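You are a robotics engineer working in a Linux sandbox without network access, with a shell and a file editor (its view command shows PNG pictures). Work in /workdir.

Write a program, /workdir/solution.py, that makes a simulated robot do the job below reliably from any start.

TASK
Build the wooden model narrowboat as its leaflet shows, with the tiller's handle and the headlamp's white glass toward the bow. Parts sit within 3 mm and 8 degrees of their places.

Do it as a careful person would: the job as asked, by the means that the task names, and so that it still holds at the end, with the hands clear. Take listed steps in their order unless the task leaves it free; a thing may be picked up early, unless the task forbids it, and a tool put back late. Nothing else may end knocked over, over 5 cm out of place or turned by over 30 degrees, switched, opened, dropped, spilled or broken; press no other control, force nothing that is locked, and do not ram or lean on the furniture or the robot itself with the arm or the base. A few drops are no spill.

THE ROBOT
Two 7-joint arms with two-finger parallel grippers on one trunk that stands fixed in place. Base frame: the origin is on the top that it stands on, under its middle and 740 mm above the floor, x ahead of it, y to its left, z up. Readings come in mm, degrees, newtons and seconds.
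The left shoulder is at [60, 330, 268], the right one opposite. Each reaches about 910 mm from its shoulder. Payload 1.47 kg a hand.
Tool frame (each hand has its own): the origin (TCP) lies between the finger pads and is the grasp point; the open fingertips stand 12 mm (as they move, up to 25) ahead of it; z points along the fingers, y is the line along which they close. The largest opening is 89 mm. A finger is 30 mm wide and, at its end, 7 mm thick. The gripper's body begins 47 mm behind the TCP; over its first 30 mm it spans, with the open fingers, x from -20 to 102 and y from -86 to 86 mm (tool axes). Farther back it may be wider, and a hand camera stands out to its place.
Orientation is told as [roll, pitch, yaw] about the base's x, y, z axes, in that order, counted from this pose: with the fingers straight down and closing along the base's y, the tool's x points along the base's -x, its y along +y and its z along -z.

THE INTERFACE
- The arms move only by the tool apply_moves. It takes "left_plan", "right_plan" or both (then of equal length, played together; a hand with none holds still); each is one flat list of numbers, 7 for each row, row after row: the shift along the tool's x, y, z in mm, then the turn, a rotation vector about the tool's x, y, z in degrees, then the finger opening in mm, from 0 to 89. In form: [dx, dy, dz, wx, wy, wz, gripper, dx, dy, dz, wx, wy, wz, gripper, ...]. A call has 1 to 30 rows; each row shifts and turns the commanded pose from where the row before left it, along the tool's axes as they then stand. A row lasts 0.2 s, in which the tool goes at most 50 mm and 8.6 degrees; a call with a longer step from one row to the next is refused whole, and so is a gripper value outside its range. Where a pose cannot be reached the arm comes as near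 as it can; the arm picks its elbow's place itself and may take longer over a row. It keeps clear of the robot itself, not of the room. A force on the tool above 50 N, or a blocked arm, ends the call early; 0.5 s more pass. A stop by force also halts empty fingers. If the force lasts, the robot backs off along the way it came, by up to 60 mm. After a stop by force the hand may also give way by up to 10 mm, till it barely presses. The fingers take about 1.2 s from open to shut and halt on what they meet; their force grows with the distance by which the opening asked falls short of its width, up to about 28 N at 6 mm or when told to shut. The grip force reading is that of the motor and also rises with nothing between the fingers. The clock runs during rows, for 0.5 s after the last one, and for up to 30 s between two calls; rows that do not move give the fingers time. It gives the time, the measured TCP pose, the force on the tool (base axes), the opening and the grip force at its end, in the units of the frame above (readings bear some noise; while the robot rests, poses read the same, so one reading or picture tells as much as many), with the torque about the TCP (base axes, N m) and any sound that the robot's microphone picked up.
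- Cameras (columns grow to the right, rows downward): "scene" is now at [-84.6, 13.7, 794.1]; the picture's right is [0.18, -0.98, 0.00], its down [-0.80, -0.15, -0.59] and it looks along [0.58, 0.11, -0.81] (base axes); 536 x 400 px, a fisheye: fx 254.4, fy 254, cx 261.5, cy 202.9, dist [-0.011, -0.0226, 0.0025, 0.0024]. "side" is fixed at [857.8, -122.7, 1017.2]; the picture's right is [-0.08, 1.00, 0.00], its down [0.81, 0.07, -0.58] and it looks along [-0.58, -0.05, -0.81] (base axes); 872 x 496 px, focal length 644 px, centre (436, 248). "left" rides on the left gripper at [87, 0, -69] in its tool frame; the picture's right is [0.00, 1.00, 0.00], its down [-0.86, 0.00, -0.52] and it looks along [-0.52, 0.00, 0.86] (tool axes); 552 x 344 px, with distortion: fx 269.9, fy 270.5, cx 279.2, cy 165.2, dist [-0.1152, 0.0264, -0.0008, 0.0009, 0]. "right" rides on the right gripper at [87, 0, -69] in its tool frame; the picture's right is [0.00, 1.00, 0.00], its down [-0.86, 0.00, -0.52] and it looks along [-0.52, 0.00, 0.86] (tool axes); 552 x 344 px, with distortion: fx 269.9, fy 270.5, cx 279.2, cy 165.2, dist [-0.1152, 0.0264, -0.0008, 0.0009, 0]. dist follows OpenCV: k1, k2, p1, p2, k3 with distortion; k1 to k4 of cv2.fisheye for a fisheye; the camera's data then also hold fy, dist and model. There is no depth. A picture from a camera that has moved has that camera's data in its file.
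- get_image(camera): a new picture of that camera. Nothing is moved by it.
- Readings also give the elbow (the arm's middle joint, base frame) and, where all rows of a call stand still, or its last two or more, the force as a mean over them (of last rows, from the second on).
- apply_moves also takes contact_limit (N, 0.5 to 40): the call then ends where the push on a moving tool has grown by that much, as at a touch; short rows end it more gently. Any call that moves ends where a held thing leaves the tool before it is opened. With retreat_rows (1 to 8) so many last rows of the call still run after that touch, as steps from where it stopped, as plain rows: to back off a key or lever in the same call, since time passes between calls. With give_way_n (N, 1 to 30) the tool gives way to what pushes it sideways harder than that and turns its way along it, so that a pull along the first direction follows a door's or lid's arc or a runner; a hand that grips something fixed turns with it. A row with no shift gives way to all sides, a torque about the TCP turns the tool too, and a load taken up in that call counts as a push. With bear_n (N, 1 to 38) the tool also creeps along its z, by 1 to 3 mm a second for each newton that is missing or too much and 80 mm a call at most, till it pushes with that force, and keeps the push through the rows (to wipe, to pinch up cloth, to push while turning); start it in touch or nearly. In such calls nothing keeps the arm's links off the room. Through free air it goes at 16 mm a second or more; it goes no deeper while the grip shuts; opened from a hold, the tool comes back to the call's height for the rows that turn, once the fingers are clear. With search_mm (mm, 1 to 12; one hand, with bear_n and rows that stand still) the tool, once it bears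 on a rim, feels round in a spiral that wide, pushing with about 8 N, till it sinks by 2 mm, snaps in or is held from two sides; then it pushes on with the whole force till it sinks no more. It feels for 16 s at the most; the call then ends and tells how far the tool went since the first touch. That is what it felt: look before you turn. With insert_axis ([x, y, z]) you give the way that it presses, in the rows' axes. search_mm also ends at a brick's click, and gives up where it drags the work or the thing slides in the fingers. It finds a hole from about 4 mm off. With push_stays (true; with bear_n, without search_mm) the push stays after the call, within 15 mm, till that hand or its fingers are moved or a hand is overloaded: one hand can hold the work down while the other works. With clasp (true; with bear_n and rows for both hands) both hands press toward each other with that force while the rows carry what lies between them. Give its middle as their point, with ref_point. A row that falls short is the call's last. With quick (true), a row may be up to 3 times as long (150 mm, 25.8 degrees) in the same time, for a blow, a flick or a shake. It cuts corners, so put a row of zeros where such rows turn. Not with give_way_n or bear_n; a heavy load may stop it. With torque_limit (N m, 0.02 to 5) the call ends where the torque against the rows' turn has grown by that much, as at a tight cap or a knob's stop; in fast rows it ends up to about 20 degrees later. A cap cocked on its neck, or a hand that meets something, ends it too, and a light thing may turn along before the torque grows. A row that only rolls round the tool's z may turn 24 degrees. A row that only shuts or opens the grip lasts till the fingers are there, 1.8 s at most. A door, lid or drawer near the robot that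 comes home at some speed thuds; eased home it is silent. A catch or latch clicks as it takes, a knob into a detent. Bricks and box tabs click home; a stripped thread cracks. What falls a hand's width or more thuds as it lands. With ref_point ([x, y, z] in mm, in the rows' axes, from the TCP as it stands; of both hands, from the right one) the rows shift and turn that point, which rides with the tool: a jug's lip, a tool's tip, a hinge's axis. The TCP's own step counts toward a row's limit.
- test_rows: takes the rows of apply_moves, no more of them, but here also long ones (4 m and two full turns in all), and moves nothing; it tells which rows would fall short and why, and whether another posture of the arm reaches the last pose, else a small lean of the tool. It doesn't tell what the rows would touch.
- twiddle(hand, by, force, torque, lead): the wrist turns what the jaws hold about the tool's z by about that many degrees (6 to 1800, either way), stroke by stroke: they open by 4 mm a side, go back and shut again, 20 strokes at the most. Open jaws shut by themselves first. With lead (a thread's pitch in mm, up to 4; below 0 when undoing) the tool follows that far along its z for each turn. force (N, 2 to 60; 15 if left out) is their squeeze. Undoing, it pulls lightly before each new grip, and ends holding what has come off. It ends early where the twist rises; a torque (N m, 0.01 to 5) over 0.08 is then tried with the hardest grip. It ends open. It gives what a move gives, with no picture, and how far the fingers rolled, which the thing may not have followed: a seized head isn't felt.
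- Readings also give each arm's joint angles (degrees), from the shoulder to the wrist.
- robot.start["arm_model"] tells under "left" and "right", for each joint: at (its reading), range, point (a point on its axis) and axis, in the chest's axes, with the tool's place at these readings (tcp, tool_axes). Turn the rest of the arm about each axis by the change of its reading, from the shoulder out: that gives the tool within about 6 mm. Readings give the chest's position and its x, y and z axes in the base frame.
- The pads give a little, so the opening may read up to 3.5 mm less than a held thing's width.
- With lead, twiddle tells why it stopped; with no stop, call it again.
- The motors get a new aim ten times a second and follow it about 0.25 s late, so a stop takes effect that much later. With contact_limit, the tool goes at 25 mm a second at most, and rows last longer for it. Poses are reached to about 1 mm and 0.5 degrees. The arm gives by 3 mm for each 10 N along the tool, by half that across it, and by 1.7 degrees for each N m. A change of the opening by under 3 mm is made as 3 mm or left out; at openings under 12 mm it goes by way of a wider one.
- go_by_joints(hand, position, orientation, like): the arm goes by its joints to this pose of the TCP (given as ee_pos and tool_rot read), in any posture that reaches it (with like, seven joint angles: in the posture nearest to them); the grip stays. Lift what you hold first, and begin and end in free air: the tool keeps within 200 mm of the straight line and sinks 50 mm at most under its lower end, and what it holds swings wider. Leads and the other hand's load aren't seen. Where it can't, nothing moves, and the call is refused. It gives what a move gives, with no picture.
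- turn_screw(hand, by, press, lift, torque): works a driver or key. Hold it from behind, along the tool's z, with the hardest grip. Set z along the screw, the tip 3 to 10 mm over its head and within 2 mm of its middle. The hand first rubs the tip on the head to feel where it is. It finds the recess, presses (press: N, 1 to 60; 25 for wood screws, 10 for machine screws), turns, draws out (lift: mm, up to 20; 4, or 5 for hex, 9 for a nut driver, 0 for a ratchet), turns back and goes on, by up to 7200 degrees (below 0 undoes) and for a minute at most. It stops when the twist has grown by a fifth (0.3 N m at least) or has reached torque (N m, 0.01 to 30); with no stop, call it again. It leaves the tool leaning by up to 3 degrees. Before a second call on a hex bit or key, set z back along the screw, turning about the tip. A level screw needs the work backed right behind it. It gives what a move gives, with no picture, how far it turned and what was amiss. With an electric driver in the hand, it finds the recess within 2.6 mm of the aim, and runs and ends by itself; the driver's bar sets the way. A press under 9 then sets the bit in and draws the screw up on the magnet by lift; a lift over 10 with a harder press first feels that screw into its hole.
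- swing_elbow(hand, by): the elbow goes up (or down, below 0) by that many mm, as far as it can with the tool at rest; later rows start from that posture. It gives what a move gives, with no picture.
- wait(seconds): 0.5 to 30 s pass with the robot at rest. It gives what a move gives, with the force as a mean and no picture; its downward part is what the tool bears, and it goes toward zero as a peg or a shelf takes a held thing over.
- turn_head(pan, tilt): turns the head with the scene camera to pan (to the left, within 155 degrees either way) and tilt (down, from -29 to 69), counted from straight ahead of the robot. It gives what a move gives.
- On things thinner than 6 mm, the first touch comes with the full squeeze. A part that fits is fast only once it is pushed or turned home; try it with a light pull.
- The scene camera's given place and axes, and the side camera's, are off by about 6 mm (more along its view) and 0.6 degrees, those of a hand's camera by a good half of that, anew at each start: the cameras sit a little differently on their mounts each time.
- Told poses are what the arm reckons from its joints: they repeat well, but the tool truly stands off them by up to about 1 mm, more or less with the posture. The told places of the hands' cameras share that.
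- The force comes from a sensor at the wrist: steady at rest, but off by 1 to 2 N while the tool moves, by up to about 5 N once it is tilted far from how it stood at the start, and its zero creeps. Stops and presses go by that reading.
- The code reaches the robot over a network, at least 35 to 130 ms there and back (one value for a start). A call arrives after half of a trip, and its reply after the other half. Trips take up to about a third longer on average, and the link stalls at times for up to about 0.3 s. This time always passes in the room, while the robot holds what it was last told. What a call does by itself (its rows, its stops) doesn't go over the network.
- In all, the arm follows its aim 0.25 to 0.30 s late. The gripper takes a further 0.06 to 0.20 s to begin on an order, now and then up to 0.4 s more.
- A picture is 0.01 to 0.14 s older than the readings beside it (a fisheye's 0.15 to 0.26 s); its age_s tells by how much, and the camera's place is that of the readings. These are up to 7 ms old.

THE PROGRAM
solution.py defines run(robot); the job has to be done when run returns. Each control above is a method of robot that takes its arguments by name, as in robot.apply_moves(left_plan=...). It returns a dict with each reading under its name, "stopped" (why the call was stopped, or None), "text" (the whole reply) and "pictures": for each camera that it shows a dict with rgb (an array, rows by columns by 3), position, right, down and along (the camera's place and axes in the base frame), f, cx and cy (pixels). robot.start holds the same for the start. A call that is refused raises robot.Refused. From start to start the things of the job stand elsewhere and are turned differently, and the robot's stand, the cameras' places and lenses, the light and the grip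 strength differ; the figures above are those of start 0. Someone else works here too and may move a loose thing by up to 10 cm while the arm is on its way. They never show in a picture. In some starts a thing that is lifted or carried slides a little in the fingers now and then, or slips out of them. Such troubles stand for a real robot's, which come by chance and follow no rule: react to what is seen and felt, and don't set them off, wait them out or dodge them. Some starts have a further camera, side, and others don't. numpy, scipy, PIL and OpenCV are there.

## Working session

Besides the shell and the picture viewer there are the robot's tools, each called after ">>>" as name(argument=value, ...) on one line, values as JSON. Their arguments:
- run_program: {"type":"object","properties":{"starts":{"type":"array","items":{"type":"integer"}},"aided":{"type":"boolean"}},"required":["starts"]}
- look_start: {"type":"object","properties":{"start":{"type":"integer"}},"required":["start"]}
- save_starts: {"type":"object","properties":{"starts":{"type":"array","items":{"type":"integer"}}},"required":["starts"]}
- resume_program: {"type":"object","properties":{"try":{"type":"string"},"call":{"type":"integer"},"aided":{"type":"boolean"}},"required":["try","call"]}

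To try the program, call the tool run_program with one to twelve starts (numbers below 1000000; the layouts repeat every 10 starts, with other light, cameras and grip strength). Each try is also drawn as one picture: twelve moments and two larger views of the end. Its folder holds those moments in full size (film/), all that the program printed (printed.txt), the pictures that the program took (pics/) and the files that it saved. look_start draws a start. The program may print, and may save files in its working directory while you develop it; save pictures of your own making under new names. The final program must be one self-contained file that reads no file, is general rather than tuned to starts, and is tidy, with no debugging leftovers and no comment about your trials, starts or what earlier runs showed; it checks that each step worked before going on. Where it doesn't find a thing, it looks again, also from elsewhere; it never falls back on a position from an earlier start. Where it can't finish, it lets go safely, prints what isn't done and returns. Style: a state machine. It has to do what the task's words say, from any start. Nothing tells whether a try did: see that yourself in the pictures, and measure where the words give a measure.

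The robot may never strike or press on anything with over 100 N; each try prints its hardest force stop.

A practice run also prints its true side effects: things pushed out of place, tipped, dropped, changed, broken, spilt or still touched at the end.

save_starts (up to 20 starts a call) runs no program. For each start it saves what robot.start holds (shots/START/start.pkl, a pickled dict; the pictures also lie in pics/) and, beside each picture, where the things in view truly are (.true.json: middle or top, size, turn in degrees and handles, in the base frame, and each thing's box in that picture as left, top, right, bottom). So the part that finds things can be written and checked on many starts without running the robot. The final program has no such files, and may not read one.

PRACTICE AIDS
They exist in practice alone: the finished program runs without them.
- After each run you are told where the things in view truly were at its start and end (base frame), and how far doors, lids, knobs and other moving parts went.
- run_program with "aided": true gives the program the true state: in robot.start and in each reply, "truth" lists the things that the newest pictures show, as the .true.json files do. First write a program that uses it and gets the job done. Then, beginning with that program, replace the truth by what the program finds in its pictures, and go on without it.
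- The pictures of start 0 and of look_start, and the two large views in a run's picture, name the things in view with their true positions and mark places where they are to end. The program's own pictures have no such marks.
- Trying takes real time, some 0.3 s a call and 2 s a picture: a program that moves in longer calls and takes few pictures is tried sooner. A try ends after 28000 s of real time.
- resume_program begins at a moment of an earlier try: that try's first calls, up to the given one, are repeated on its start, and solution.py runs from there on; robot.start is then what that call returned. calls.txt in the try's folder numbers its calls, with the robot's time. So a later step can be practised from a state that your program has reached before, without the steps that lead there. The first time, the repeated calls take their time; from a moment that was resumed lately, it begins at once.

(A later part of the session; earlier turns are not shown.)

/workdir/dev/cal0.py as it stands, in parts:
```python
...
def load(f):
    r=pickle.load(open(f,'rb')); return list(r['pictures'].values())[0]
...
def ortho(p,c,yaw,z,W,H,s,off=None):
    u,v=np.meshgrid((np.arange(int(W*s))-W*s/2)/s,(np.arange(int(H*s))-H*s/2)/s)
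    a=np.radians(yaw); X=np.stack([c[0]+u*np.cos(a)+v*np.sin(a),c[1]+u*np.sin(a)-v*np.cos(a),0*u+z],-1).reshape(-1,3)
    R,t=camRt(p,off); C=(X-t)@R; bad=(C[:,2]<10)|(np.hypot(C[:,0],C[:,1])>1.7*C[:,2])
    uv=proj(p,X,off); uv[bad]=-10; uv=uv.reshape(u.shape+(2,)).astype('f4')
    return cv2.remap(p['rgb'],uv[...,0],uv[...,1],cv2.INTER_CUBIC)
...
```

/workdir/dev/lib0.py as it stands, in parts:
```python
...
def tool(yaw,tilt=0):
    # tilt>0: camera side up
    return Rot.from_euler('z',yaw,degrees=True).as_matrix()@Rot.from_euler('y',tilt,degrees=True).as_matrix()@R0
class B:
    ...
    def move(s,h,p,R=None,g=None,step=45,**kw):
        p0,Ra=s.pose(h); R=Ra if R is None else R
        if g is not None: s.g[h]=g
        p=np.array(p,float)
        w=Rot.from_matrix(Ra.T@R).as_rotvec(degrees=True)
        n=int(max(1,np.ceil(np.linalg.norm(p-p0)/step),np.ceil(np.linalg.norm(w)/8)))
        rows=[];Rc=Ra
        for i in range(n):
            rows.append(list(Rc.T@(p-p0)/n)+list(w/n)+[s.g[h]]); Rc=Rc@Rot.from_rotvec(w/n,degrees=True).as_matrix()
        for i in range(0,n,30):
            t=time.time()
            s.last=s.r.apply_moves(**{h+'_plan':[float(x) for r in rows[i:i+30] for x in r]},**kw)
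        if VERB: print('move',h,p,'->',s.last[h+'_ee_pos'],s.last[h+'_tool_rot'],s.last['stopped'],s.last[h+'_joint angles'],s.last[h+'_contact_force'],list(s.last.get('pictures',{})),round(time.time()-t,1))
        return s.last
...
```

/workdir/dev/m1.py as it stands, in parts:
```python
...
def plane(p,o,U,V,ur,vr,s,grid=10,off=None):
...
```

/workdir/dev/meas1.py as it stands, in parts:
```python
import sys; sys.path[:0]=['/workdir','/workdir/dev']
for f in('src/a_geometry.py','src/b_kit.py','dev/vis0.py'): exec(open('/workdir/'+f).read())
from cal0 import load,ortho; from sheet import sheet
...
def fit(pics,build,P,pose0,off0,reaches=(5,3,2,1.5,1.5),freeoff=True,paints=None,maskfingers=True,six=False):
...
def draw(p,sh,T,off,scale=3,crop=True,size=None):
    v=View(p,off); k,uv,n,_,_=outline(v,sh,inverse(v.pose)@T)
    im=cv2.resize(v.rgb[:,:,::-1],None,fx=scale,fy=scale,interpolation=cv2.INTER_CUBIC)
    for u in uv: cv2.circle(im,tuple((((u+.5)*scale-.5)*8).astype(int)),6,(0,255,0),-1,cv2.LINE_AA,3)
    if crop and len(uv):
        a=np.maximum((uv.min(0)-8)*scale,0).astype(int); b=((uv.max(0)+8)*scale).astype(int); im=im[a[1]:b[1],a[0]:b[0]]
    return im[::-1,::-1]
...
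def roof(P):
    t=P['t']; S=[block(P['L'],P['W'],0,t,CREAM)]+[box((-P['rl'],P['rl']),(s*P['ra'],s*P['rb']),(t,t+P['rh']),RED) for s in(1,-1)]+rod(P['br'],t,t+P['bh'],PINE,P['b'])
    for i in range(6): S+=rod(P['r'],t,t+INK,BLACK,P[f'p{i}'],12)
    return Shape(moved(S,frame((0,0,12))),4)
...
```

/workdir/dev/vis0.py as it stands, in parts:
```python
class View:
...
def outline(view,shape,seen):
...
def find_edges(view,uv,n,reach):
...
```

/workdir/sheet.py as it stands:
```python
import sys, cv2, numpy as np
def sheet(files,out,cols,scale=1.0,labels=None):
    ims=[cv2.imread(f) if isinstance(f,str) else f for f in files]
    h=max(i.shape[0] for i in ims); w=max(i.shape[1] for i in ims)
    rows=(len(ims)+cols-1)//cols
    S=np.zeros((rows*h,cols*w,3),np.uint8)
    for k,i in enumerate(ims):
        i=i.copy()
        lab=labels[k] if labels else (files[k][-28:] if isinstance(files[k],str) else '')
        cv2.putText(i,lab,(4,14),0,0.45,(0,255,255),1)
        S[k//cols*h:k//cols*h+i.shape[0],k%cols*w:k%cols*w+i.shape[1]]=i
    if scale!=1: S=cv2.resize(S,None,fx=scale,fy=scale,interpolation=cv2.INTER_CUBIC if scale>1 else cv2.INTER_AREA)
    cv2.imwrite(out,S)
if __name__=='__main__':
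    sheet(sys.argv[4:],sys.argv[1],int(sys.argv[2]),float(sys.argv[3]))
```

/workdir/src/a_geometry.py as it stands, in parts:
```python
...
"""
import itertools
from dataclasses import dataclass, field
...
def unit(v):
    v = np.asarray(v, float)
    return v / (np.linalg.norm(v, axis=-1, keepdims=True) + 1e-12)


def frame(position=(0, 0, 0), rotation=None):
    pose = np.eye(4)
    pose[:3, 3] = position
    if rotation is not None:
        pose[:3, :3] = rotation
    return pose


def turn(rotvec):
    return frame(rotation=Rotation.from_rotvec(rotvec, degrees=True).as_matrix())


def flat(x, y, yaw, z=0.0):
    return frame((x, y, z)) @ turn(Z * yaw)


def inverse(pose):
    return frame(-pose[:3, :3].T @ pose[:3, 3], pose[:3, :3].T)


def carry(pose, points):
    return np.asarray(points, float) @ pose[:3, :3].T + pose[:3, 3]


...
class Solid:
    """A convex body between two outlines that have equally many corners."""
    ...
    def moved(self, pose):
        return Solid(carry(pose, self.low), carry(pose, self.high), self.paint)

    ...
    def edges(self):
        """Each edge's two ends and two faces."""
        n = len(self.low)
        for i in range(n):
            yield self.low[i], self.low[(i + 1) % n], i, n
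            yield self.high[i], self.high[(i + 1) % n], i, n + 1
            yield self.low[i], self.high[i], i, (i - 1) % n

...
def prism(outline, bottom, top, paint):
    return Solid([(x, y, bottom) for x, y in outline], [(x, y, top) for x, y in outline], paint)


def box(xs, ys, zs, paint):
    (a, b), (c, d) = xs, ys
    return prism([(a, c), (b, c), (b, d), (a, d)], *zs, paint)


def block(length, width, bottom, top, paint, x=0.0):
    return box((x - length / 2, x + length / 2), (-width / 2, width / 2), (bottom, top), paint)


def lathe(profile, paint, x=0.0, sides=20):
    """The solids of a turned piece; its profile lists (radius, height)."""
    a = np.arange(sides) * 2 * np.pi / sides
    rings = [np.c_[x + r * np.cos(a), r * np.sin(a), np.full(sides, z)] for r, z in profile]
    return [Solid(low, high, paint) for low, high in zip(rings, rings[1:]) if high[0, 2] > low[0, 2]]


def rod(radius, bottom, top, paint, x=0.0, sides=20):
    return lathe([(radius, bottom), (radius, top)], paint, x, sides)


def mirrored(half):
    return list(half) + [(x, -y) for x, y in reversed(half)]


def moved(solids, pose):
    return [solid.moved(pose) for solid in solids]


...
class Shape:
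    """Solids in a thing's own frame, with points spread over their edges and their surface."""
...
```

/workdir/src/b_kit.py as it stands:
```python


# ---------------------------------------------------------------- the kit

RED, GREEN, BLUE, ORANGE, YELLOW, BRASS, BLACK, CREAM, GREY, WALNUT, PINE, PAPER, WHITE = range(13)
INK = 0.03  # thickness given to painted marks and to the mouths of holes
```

View /workdir/v/a.png

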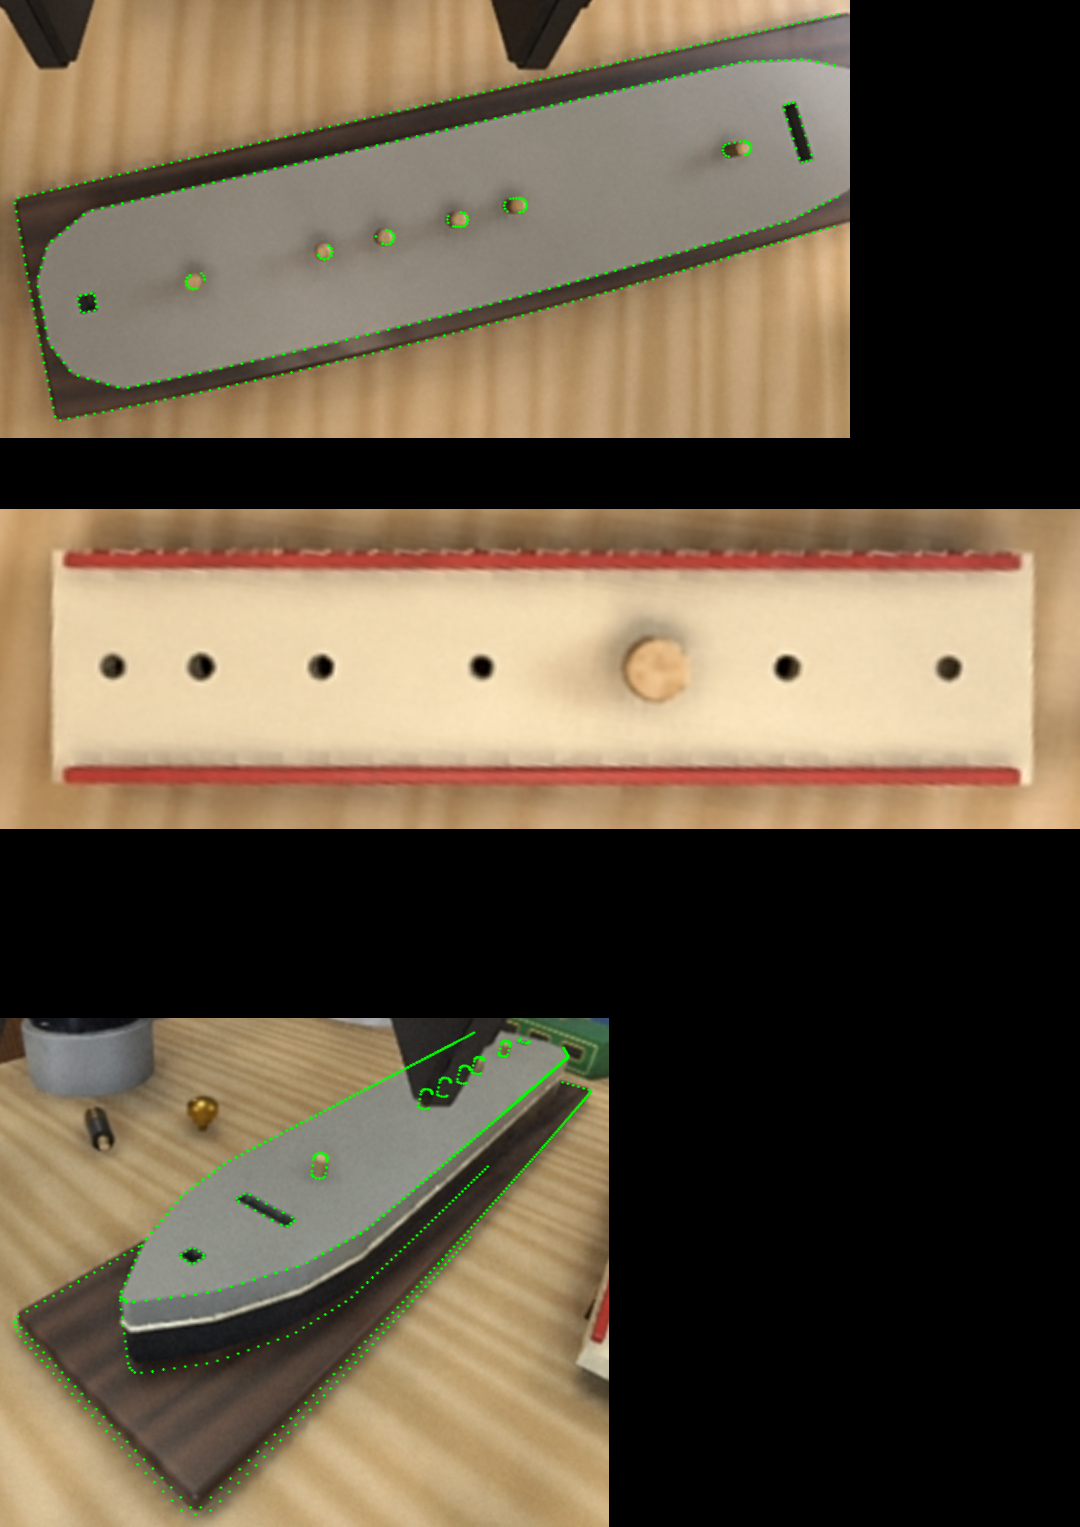

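```bash
cd /workdir
cat > dev/meas2.py <<'E'
import sys; sys.path[:0]=['/workdir','/workdir/dev']
from meas1 import *
A=[load(f'runs/004_start0/L{k}.pkl') for k in range(13,19)]+[load('runs/003_start0/roof.pkl')]
ims=[]
def show(p,sh,T,off,s=3):
    im=draw(p,sh,T,off,s); f=min(1,390/max(im.shape[:2])); ims.append(cv2.resize(im,None,fx=f,fy=f,interpolation=cv2.INTER_AREA))
RP=dict(t=8,L=245,W=58,rl=119.5,ra=25,rb=29,rh=3,br=8,bh=9,b=28,r=3.3,p0=-107.7,p1=-85.5,p2=-55.5,p3=-15.3,p4=61,p5=101.3)
off,T,sh=fit(A,roof,RP,flat(368,-77.5,-82),np.load('dev/offL0b.npy'),(3,2,1.5),False)
def R4(*k): return [load(f'runs/006_start4/R{i}.pkl') for i in k]
def R0(*k): return [load(f'runs/005_start0/R{i}.pkl') for i in k]
o4=np.load('dev/offR4.npy')
def vent(P): return Shape(rod(P['pr'],0,P['ph'],BRASS)+rod(P['nr'],P['ph'],P['nh'],BRASS)+lathe([(P['r'],P['nh']),(P['r'],P['h1']),(P['r2'],P['h2']),(P['r3'],P['h3'])],BRASS))
off,T,sh=fit(R4(4,5,0),vent,dict(pr=3,ph=7,nr=7.2,nh=13,r=10,h1=18,r2=7.5,h2=21.5,r3=3,h3=23),flat(387,-144,0),o4,(4,3,2,1.5),False); show(R4(4)[0],sh,T,off,6)
def lamp(P):
    D=frame((0,0,P['c']))@turn(Y*90)
    return Shape([block(P['p'],P['p'],0,P['ph'],BRASS),block(P['q'],P['q'],P['ph'],P['qh'],BRASS)]+moved(lathe([(P['br'],P['b']),(P['r'],P['m']),(P['r'],P['f'])],BRASS)+lathe([(P['gr'],P['f']),(P['g2'],P['g'])],WHITE),D))
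off,T,sh=fit(R4(0,2,3),lamp,dict(p=6,ph=8,q=11,qh=20,c=28,br=5.5,b=-7.5,r=8,m=-4,f=7.5,gr=6.5,g2=3,g=9.5),flat(382,-215,-153),o4,(4,3,2,1.5),False); show(R4(0)[0],sh,T,off,6); show(R4(2)[0],sh,T,off,6)
def can(P): return Shape(rod(3,0,P['ph'],PINE)+lathe([(P['r0'],P['ph']),(P['r1'],P['h1']),(P['r2'],P['h2']),(P['r3'],P['h3'])],YELLOW))
def lie(x,y,z,yaw,h,roll=0): return flat(x,y,yaw,z)@turn(Y*90)@turn(Z*roll)@frame((0,0,-h/2))
def best(pics,build,P,f,off):
    sh=build(P); sc=[]
    for yaw in range(0,360,4):
        s=0
        for p in pics:
            v=View(p,off); k,uv,n,_,_=outline(v,sh,inverse(v.pose)@f(yaw)); d,w=find_edges(v,uv,n,3); s+=(w*np.exp(-d*d/8)).mean()
        sc.append(s)
    return f(4*np.argmax(sc))
P=dict(ph=7.5,r0=10.5,r1=10,h1=26,r2=7,h2=31,r3=7,h3=34); T=best(R4(7),can,P,lambda a:lie(408,-383,10.3,a,34),o4)
off,T,sh=fit(R4(7),can,P,T,o4,(4,3,2,1.5),False); show(R4(7)[0],sh,T,off,6)
def chim(P): return Shape(rod(3,0,P['ph'],PINE)+rod(P['r'],P['ph'],P['h'],BLACK))
P=dict(ph=7.5,r=7,h=44); T=best(R4(8,9),chim,P,lambda a:lie(99,-64,7,a,44),o4)
off,T,sh=fit(R4(8,9),chim,P,T,o4,(4,3,2,1.5),False); show(R4(9)[0],sh,T,off,6)
from m1 import plane
def pl(p,T,off,U,V,ur,vr): ims.append(plane(p,T[:3,3],T[:3,:3]@U,T[:3,:3]@V,ur,vr,6,5,off))
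pl(R4(9)[0],T@frame((-5,0,0)),o4,Y,Z,(-15,15),(-5,55))
def ring(P): return Shape([prism([(r*np.cos(a),r*np.sin(a)) for r,a in((P['ri'],t),(P['ro'],t),(P['ro'],t+np.pi/10),(P['ri'],t+np.pi/10))],0,P['h'],ORANGE) for t in np.arange(20)*np.pi/10])
def till(P): return Shape([block(6,6,0,P['ph'],PINE),block(P['w'],P['w'],P['ph'],P['a'],RED),block(P['w'],P['w'],P['a'],P['b'],CREAM),block(P['w'],P['w'],P['b'],P['c'],RED),block(P['w'],P['w'],P['c'],P['d'],CREAM),block(P['w'],P['w'],P['d'],P['h'],RED)]+moved(rod(P['r'],6,P['l'],CREAM,sides=12),frame((0,0,P['z']))@turn(Y*90)))
P=dict(ph=9,w=12,a=20,b=25,c=34,d=39,h=59,r=3,l=28,z=52); o0=np.zeros(6)
from cal0 import calib
T=best(R0(2,3),till,P,lambda a:lie(381,-346,6,a,59,90)@frame((-11,0,0)),o0)
o0,T,sh=fit(R0(2,3),till,P,T,o0,(8,6,4,3,2,1.5),True); show(R0(2)[0],sh,T,o0,4)
off,T,sh=fit(R0(13,8,9),ring,dict(ri=8.5,ro=16.5,h=9),flat(177,-457,0),o0,(6,4,3,2,1.5),False); show(R0(13)[0],sh,T,off,6)
def board(P):
    D=frame((0,0,0),np.array([[0,0,1],[1,0,0],[0,1,0.]]))
    o=[(P['w'],9),(P['w'],P['a']),(P['t'],P['h']),(-P['t'],P['h']),(-P['w'],P['a']),(-P['w'],9)]; c=P['c']; e=P['e']; f=P['f']
    return Shape(moved([prism(o,-4,4,BLUE),prism([(e,c),(0,c+e),(-e,c),(0,c-e)],-4.03,4.03,CREAM),prism([(f,c),(0,c+f),(-f,c),(0,c-f)],-4.06,4.06,RED)],frame((0,0,7))@D))
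off,T,sh=fit(R0(7,8,9),board,dict(w=26,a=18,t=7,h=49,c=26,e=13,f=6),flat(257,-500,-91),o0,(6,4,3,2,1.5),False); show(R0(7)[0],sh,T,off,4)
ims.append(ortho(R0(14)[0],(294,-423),-91,16,220,160,1.75,o0)[:,:,::-1])
sheet(ims,'v/a.png',5)
E
time python3 dev/meas2.py
```

```text
off [-0.16  1.56 -1.76 -0.23  0.4  -0.12] pose [368.61 -77.63  -0.  ] [ -0.    -0.   -82.09] med 0.267 3549
{'t': 9.09, 'L': 243.9, 'W': 57.45, 'rl': 117.91, 'ra': 24.3, 'rb': 28.72, 'rh': 1.56, 'br': 7.89, 'bh': 7.54, 'b': 27.27, 'r': 3.08, 'p0': -106.93, 'p1': -84.93, 'p2': -55.14, 'p3': -15.22, 'p4': 60.81, 'p5': 101.17}Traceback (most recent call last):
  File "/workdir/dev/meas2.py", line 13, in <module>
    off,T,sh=fit(R4(4,5,0),vent,dict(pr=3,ph=7,nr=7.2,nh=13,r=10,h1=18,r2=7.5,h2=21.5,r3=3,h3=23),flat(387,-144,0),o4,(4,3,2,1.5),False); show(R4(4)[0],sh,T,off,6)
                 ~~^^^^^^^
  File "/workdir/dev/meas2.py", line 9, in R4
    def R4(*k): return [load(f'runs/006_start4/R{i}.pkl') for i in k]
                        ~~~~^^^^^^^^^^^^^^^^^^^^^^^^^^^^^
  File "/workdir/dev/cal0.py", line 5, in load
    r=pickle.load(open(f,'rb')); return list(r['pictures'].values())[0]
                  ~~~~^^^^^^^^
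FileNotFoundError: [Errno 2] No such file or directory: 'runs/006_start4/R0.pkl'

real	0m5.539s
user	0m8.229s
sys	0m0.136s
```

View /workdir/v/a.png

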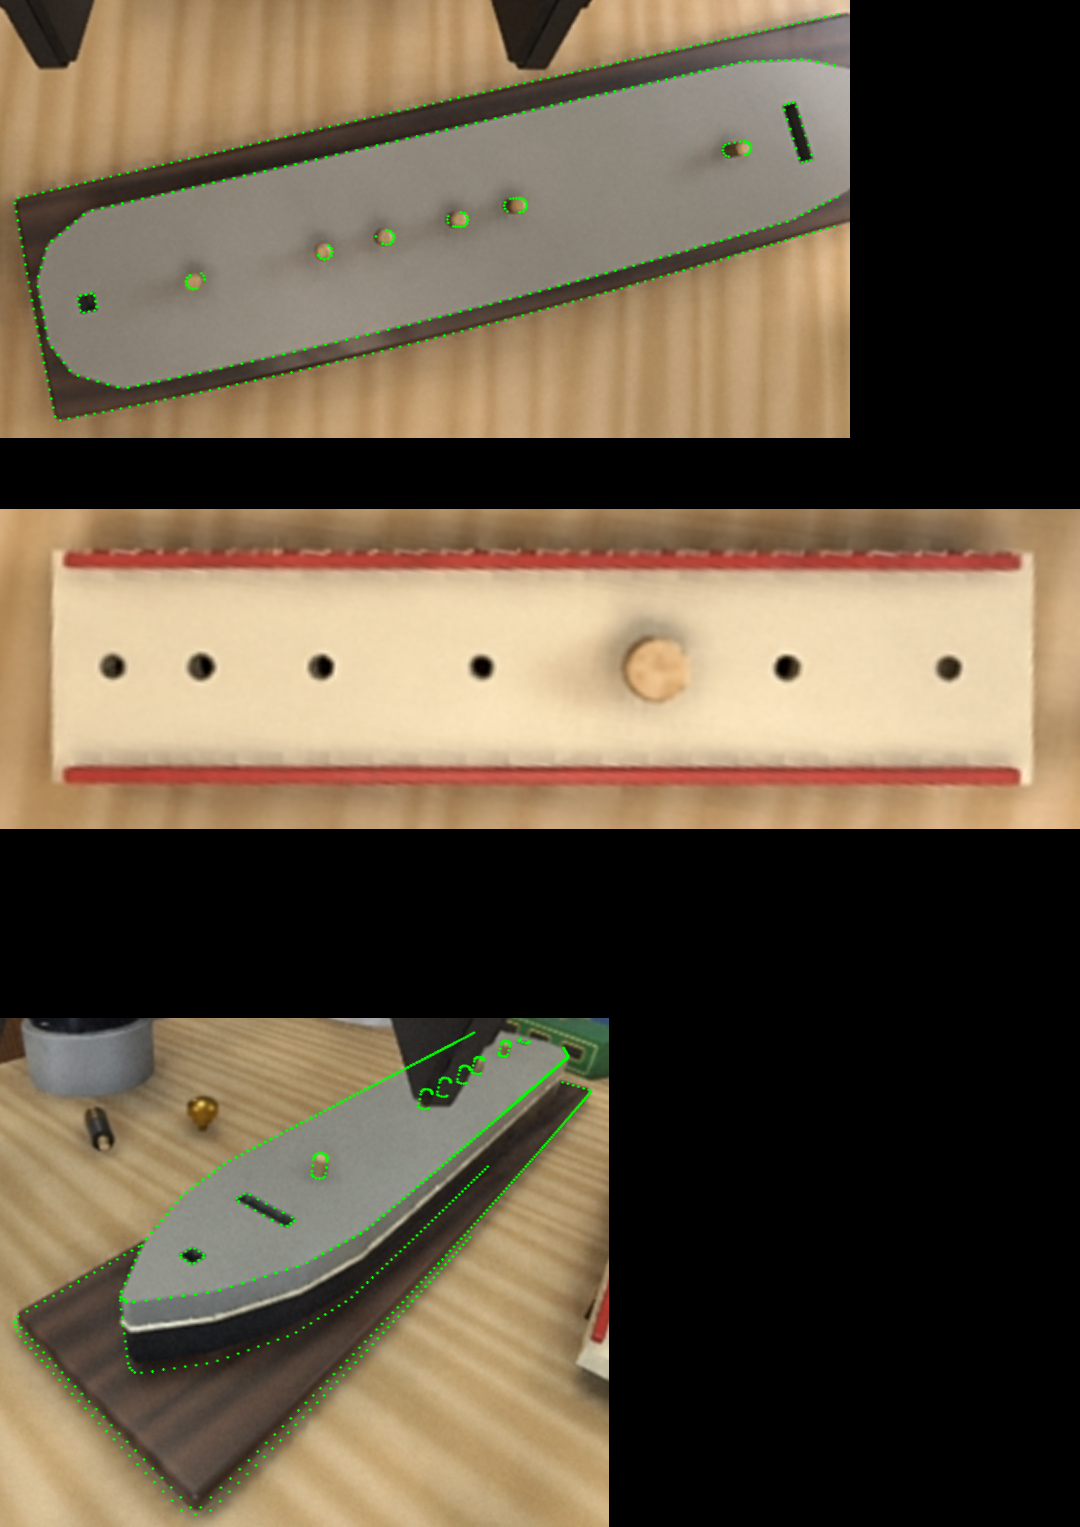

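```bash
cd /workdir; sed -i 's/R4(4,5,0)/R4(4,5,1)/; s/R4(0,2,3)/R4(1,2,3)/; s/show(R4(0)\[0\]/show(R4(1)[0]/' dev/meas2.py; rm v/a.png; time python3 dev/meas2.py
```

```text
off [-0.16  1.56 -1.76 -0.23  0.4  -0.12] pose [368.61 -77.63  -0.  ] [ -0.    -0.   -82.09] med 0.267 3549
{'t': 9.09, 'L': 243.9, 'W': 57.45, 'rl': 117.91, 'ra': 24.3, 'rb': 28.72, 'rh': 1.56, 'br': 7.89, 'bh': 7.54, 'b': 27.27, 'r': 3.08, 'p0': -106.93, 'p1': -84.93, 'p2': -55.14, 'p3': -15.22, 'p4': 60.81, 'p5': 101.17}
off [-0.49  2.63 -2.01  0.36  0.3   0.  ] pose [ 387.14 -143.07    0.  ] [ 0.   -0.    1.29] med 0.136 235
{'pr': 2.81, 'ph': 8.19, 'nr': 6.89, 'nh': 13.2, 'r': 9.93, 'h1': 19.35, 'r2': 7.74, 'h2': 21.39, 'r3': 4.76, 'h3': 22.83}
off [-0.49  2.63 -2.01  0.36  0.3   0.  ] pose [ 381.41 -214.88    0.  ] [   0.     0.  -154.5] med 0.162 359
{'p': 5.93, 'ph': 10.17, 'q': 10.67, 'qh': 20.61, 'c': 29.18, 'br': 5.14, 'b': -7.88, 'r': 7.77, 'm': -4.24, 'f': 6.94, 'gr': 6.86, 'g2': 2.91, 'g': 8.94}
off [-0.49  2.63 -2.01  0.36  0.3   0.  ] pose [ 395.21 -392.55   10.3 ] [-30.46  86.21  30.46] med 0.089 103
{'ph': 7.62, 'r0': 10.52, 'r1': 9.99, 'h1': 25.72, 'r2': 7.31, 'h2': 29.12, 'r3': 6.58, 'h3': 31.8}
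off [-0.49  2.63 -2.01  0.36  0.3   0.  ] pose [118.44 -73.04   7.  ] [-112.53   26.51  112.53] med 0.155 144
{'ph': 7.43, 'r': 6.74, 'h': 43.88}
off [-1.6   0.52 -2.3   0.68  0.08 -0.06] pose [ 376.83 -376.97    6.  ] [ 27.84 111.62 111.62] med 0.141 433
{'ph': 9.03, 'w': 11.79, 'a': 19.23, 'b': 24.02, 'c': 33.07, 'd': 37.86, 'h': 57.78, 'r': 2.8, 'l': 27.14, 'z': 51.73}
off [-1.6   0.52 -2.3   0.68  0.08 -0.06] pose [ 177.14 -456.85   -0.  ] [ 0.    0.   -0.51] med 0.38 491
{'ri': 8.49, 'ro': 16.49, 'h': 7.92}
off [-1.6   0.52 -2.3   0.68  0.08 -0.06] pose [ 255.8  -499.72   -0.  ] [  0.    -0.   -91.79] med 0.334 708
{'w': 25.04, 'a': 19.91, 't': 5.54, 'h': 48.85, 'c': 27.02, 'e': 13.34, 'f': 6.14}
real	0m16.354s
user	0m20.873s
sys	0m0.395s
```

View /workdir/v/a.png

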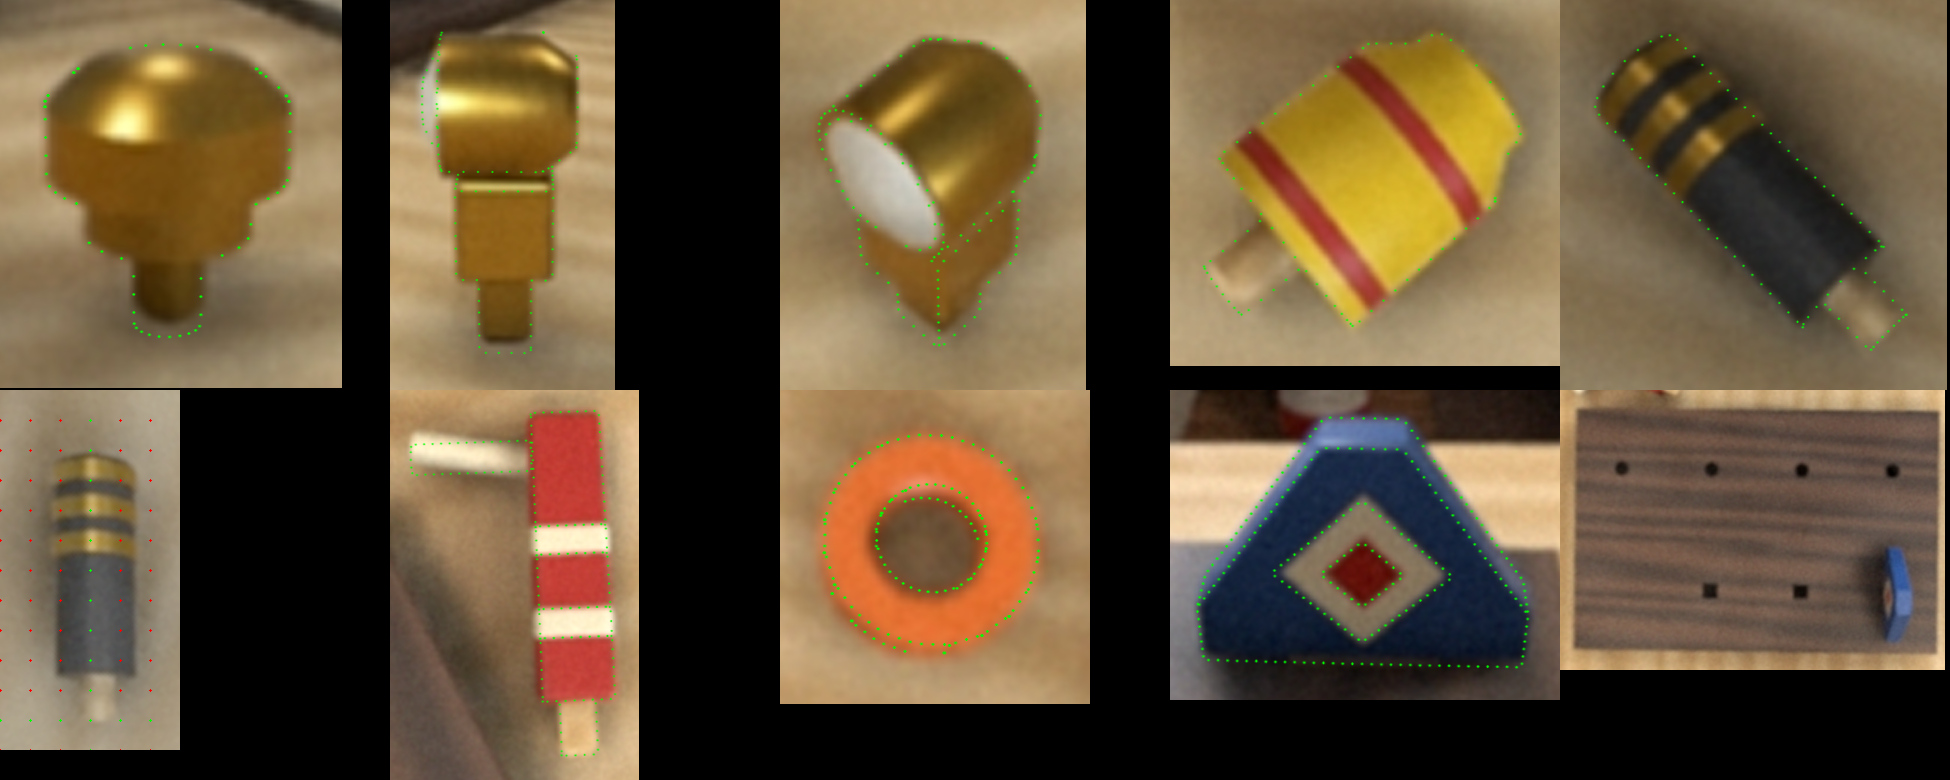

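```bash
cd /workdir
cat > src/b_kit.py <<'E'


# ---------------------------------------------------------------- the kit

RED, GREEN, BLUE, ORANGE, YELLOW, BRASS, BLACK, CREAM, GREY, WALNUT, PINE, WHITE = range(12)
INK = 0.03  # thickness given to painted marks and to the mouths of holes
DECK, CABIN_HEIGHT, ROOF_THICKNESS = 42.0, 34.0, 9.0
BOARD_HEIGHT, REST_HEIGHT = 16.0, 12.0
DECK_OUTLINE = mirrored([(-190, 12), (-183, 25), (-165, 34), (110, 34), (140, 29), (170, 17), (192, 2)])
SIDEWAYS = frame(rotation=[[0, 0, 1], [1, 0, 0], [0, 1, 0]])  # stands a drawing up, facing along x


def dowel(bottom, top, x=0.0, paint=PINE):
    return rod(2.9, bottom, top, paint, x, sides=12)


def hull_solids():
    solids = [block(420, 100, 0, 8.5, WALNUT), prism(DECK_OUTLINE, 8.5, 31, BLACK),
              prism(DECK_OUTLINE, 31, DECK, GREY), block(6.6, 24.8, DECK, DECK + INK, BLACK, 125)]
    solids += [block(6.6, 6.6, DECK, DECK + INK, BLACK, x) for x in (-172, 163)]
    for x in (-128.5, -80.5, -57.5, -29.5, -6.5, 90.5):
        solids += dowel(DECK, DECK + 9, x)
    return solids


def cabin_solids(length, paint, peg):
    solids = [block(length, 56, 0, CABIN_HEIGHT, paint)]
    for end in (-1, 1):
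        solids += rod(3.4, -INK, 0, BLACK, end * (length / 2 - 11), sides=12)
    return solids + (dowel(CABIN_HEIGHT, CABIN_HEIGHT + 8) if peg else [])


def roof_solids():
    top = ROOF_THICKNESS
    solids = [block(245, 58, 0, top, CREAM)] + rod(8, top, top + 8, PINE, 27.5)
    solids += [box((-118.5, 118.5), (side * 24.5, side * 28.7), (top, top + 2), RED) for side in (-1, 1)]
    for x in (-107.5, -85.5, -55.5, -15.5, 61, 101.5):
        solids += rod(3.2, -INK, top + INK, BLACK, x, sides=12)
    return solids


def striped(heights, paints, piece):
    return [solid for low, high, paint in zip(heights, heights[1:], itertools.cycle(paints))
            for solid in piece(low, high, paint)]


def chimney_solids():
    return dowel(-7.5, 0) + striped([0, 20, 23.3, 26.2, 29.5, 32.4, 35.7, 36.4], [BLACK, BRASS],
                                    lambda low, high, paint: rod(6.8, low, high, paint))


def can_solids():
    def belt(low, high, paint):
        return lathe([(10.5 - low / 36, low), (10.5 - high / 36, high)], paint)

    return (dowel(-7.5, 0) + striped([0, 2, 4.4, 14.6, 17, 18], [YELLOW, RED], belt)
            + lathe([(10, 18), (7.2, 21.5), (6.7, 24.4), (2, 26)], YELLOW))


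def vent_solids():
    return dowel(-7.5, 0, paint=BRASS) + lathe(
        [(7, 0), (7, 5), (10, 5), (10, 11), (7.7, 13.4), (4.2, 15)], BRASS)


def ring_solids():
    angles = np.linspace(0, 2 * np.pi, 21)
    return [prism([(r * np.cos(t), r * np.sin(t)) for r, t in ((8.7, a), (16.5, a), (16.5, b), (8.7, b))],
                  0, 9, ORANGE) for a, b in zip(angles, angles[1:])]


def tiller_solids():
    post = striped([0, 10.2, 15, 24.1, 28.9, 49.3], [RED, CREAM],
                   lambda low, high, paint: [block(12, 12, low, high, paint)])
    handle = moved(rod(2.9, 0, 27.6, CREAM, sides=12), frame((0, 0, 40.6)) @ turn(Y * 82))
    return [block(6, 6, -9, 0, PINE)] + post + handle


def lamp_solids():
    drum = lathe([(5.2, -7.8), (7.9, -4.2), (7.9, 7)], BRASS) + lathe([(6.8, 7), (3, 8.9)], WHITE)
    return [block(6, 6, -9, 0, BRASS), block(10.8, 10.8, 0, 11, BRASS)] + moved(drum, frame((0, 0, 19)) @ SIDEWAYS)


def bow_board_solids():
    def diamond(size, depth, paint):
        return prism([(size, 18), (0, 18 + size), (-size, 18), (0, 18 - size)], -depth, depth, paint)

    plate = prism([(25.7, 0), (25.7, 10), (6, 40), (-6, 40), (-25.7, 10), (-25.7, 0)], -4, 4, BLUE)
    return [block(6, 24, -9, 0, PINE)] + moved(
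        [plate, diamond(13.3, 4 + INK, CREAM), diamond(6.1, 4 + 2 * INK, RED)], SIDEWAYS)
E
cat > src/d_body.py <<'E'


# ---------------------------------------------------------------- the robot's body

HANDS = ("left", "right")
WIDEST = 89.0
PAD_HALF_WIDTH, PAD_LENGTH = 15.0, 38.0
CAMERA_PLACE, CAMERA_AXIS = np.array([87.0, 0, -69]), unit([-0.52, 0, 0.855])


def other(hand):
    return HANDS[hand == "left"]


def tip_reach(opening):
    """How far the fingertips stand ahead of the TCP: they swing on 55 mm links."""
    return np.sqrt(55.0 ** 2 - (opening / 2 - 9.0) ** 2) - 30.0


def slab(xs, ys, z):
    return [(xs[0], ys[0], z), (xs[1], ys[0], z), (xs[1], ys[1], z), (xs[0], ys[1], z)]


@functools.cache
def finger_solids(opening):
    gap, tip, solids = opening / 2, tip_reach(opening), []
    for side in (-1, 1):
        def out(a, b):
            return side * (gap + a), side * (gap + b)

        solids += [box((-15, 15), out(0, 7), (tip - 42, tip), BLACK),
                   box((-9, 9), out(0, 13.5), (tip - 42, tip - 10), BLACK),
                   Solid(slab((-16, 16), out(0, 17), tip - 39), slab((-16, 16), out(-8, 26), tip - 72), BLACK),
                   Solid(slab((-8, 8), out(5, 20), tip - 46), slab((-8, 8), out(5, 52), tip - 66), BLACK),
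                   box((-8, 8), out(5, 52), (tip - 92, tip - 66), BLACK)]
    return solids


PALM_SOLIDS = [Solid(slab((-22, 22), (-53, 53), -47), slab((-38, 38), (-50, 50), -150), WHITE),
               box((70, 106), (-15, 15), (-100, -58), BLACK), box((38, 85), (-7, 7), (-125, -85), BLACK)]


def surface_points(solids, step):
    """Points on the faces of four-cornered solids, about `step` apart."""
    points = []
    for solid in solids:
        low, high = solid.low, solid.high
        spans = np.linalg.norm([low[1] - low[0], low[3] - low[0], high[0] - low[0]], axis=1)
        shares = np.stack(np.meshgrid(*[np.linspace(0, 1, int(s / step) + 2) for s in spans]), -1).reshape(-1, 3)
        u, v, w = np.hsplit(shares[((shares == 0) | (shares == 1)).any(1)], 3)
        a, b = (ring[0] + u * (ring[1] - ring[0]) + v * (ring[3] - ring[0]) for ring in (low, high))
        points.append(a + w * (b - a))
    return np.vstack(points)


@functools.cache
def hand_points(opening, step=5.0):
    """Points on the fingers' blades and on the rest of the hand, in the tool frame."""
    solids = finger_solids(opening)
    blades = [s for i, s in enumerate(solids) if i % 5 < 2]
    links = [s for i, s in enumerate(solids) if i % 5 >= 2]
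    return surface_points(blades, step), surface_points(links + PALM_SOLIDS, 2.6 * step)


def trunk_solids():
    """The arms' columns with their plugs, and the post that carries the head."""
    solids = rod(50, 0, 70, GREY) + [box((-75, 55), (-45, 45), (70, 140), BLACK),
                                     box((-130, 20), (-35, 35), (140, 900), BLACK)]
    for y in (-330, 330):
        column = rod(64, 0, 14, WHITE) + rod(47, 14, 270, WHITE) + [box((-110, 0), (-30, 30), (0, 55), WHITE)]
        solids += moved(column, frame((60, y, 0)))
    return solids


class Chain:
    """Kinematics of one arm, and balls that fill its links."""

    UPPER_ARM, FOREARM, WRIST = slice(0, 7), slice(7, 16), slice(16, None)
    RADII = np.array([52.0] * 7 + [50] * 3 + [44] * 6 + [46] * 2 + [42] * 4)

    def __init__(self, start, hand):
        model, chest = start["arm_model"][hand], np.array(start["chest position"])
        self.zero, self.limits = np.array(model["at"]), np.array(model["range"])
        self.points, self.axes = np.array(model["point"]) + chest, unit(model["axis"])
        self.tool = frame(np.array(model["tcp"]) + chest, np.array(model["tool_axes"]).T)
        self.cross = np.array([np.cross(np.eye(3), axis) for axis in self.axes])
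        self.seeds = np.random.default_rng(0).uniform(
            [-120, -60, -40, 50, -120, -40, -175], [120, 50, 40, 170, 120, 120, 175], (24, 7))

    def forward(self, joints):
        """Tool poses, and each joint's point and axis, for rows of joint angles."""
        angles = np.radians(np.atleast_2d(joints) - self.zero)[:, :, None, None]
        turns = np.eye(3) + np.sin(angles) * self.cross + (1 - np.cos(angles)) * (self.cross @ self.cross)
        count = len(angles)
        rotation, shift = np.tile(np.eye(3), (count, 1, 1)), np.zeros((count, 3))
        points, axes = np.empty((2, count, 7, 3))
        for j in range(7):
            points[:, j], axes[:, j] = rotation @ self.points[j] + shift, rotation @ self.axes[j]
            rotation = rotation @ turns[:, j]
            shift = points[:, j] - rotation @ self.points[j]
        tools = np.tile(np.eye(4), (count, 1, 1))
        tools[:, :3, :3], tools[:, :3, 3] = rotation @ self.tool[:3, :3], rotation @ self.tool[:3, 3] + shift
        return tools, points, axes

    def solve(self, goal, seeds, elbow=None, rounds=30):
        """Postures at `goal` from each seed, and which of them are good; `elbow` draws joint 3."""
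        joints = np.array(np.atleast_2d(seeds), float)
        for left in range(rounds, 0, -1):
            tools, points, axes = self.forward(joints)
            turns = Rotation.from_matrix(goal[..., :3, :3] @ tools[:, :3, :3].transpose(0, 2, 1))
            miss = np.c_[(goal[..., :3, 3] - tools[:, :3, 3]) / 200, turns.as_rotvec()]
            rates = np.concatenate([np.cross(axes, tools[:, None, :3, 3] - points) / 200, axes], 2)
            back = rates @ np.linalg.inv(rates.transpose(0, 2, 1) @ rates + 1e-3 * np.eye(6))
            pull = np.zeros_like(joints)
            if elbow is not None and left > 6:
                pull[:, 2] = np.radians(elbow - joints[:, 2]) * 0.6
            step = pull + (back @ (miss - (pull[:, None] @ rates)[:, 0])[..., None])[..., 0]
            joints += np.degrees(step * np.minimum(1, 0.6 / (abs(step).max(1, keepdims=True) + 1e-9)))
            if elbow is not None:
                joints[:, ::2] = (joints[:, ::2] + 180) % 360 - 180
                joints[:, 3] = np.clip(joints[:, 3], 25, 190)
        return joints, (np.linalg.norm(miss, axis=1) < 4e-3) & (self.slack(joints) > 2.5)

    def slack(self, joints):
        return np.minimum(joints - self.limits[:, 0], self.limits[:, 1] - joints).min(-1)

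    def awkwardness(self, joints):
        near_end = np.clip(18 - np.minimum(joints - self.limits[:, 0], self.limits[:, 1] - joints), 0, None)
        return (0.5 * abs(joints[..., 2]) + 0.15 * abs(joints[..., 4]) + 4 * near_end.sum(-1)
                + 2 * np.clip(15 - abs(joints[..., 5]), 0, None) + 2 * np.clip(45 - joints[..., 3], 0, None))

    def balls(self, joints):
        """Tool poses and the centres of the balls, for rows of joint angles."""
        tools, p, a = self.forward(joints)
        shoulder, upper, elbow, wrist = p[:, 1], p[:, 2], p[:, 3], p[:, 4]
        along = unit(np.sign(((wrist - elbow) * a[:, 4]).sum(1))[:, None] * a[:, 4])
        back = [tools[:, :3, 3] - d * tools[:, :3, 2] for d in (160, 200, 240, 262)]
        centres = [shoulder + (upper - shoulder) * t for t in (0, 0.25, 0.5, 0.75, 1)]
        centres += [shoulder + a[:, 1] * 70, shoulder + a[:, 1] * 60 + (upper - shoulder) * 0.25]
        centres += [elbow + a[:, 3] * d for d in (0, 35, 70)]
        centres += [wrist - along * d for d in (290, 240, 190, 140, 95, 50)]
        centres += [wrist + a[:, 5] * d for d in (-30, 30)] + back
        return tools, np.stack(centres, 1)
E
sed -i 's/^import itertools/import functools\nimport itertools/' src/a_geometry.py
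cat > dev/o1.py <<'E'
import sys,pickle; sys.path[:0]=['/workdir','/workdir/dev']
for f in('src/a_geometry.py','src/b_kit.py','src/d_body.py'): exec(open('/workdir/'+f).read())
from sheet import sheet
ims=[]
for s,c in((0,'side'),(1,'side'),(5,'side'),(8,'side'),(3,'scene'),(9,'scene')):
    d=pickle.load(open(f'shots/{s}/start.pkl','rb')); p=d['pictures'][c]; k=1 if c=='side' else 1.24
    im=cv2.resize(p['rgb'][:,:,::-1],None,fx=k,fy=k)
    def pr(P):
        C=(P-p['position'])@np.array([p['right'],p['down'],p['along']]).T; xy=C[:,:2]/C[:,2:]
        if c=='scene':
            r=np.linalg.norm(xy,axis=1,keepdims=True); t=np.arctan2(r*abs(C[:,2:]),C[:,2:]); xy=xy*np.sign(C[:,2:])/r*t*(1-.011*t*t-.0226*t**4+.0025*t**6+.0024*t**8)
        return (xy*p['f']+[p['cx'],p['cy']])*k,(np.linalg.norm(C,axis=1) if c=='scene' else C[:,2])
    for h in HANDS:
        ch=Chain(d,h); T,B=ch.balls(d[h+'_joint angles']); uv,z=pr(B[0])
        for u,zz,r in zip(uv,z,ch.RADII): cv2.circle(im,tuple(u.astype(int)),int(r*p['f']*k/zz),(0,0,255),1)
        for u in pr(carry(T[0],np.vstack(hand_points(89,8.))))[0]: cv2.circle(im,tuple(u.astype(int)),0,(0,255,0),1)
    for so in trunk_solids():
        for a,b,_,_ in so.edges():
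            cv2.polylines(im,[pr(np.linspace(a,b,8))[0].astype('i4')],False,(255,100,0),1)
    ims.append(im)
sheet(ims,'v/a.png',2,.95)
E
python3 dev/o1.py
```

```text
(no output)
```

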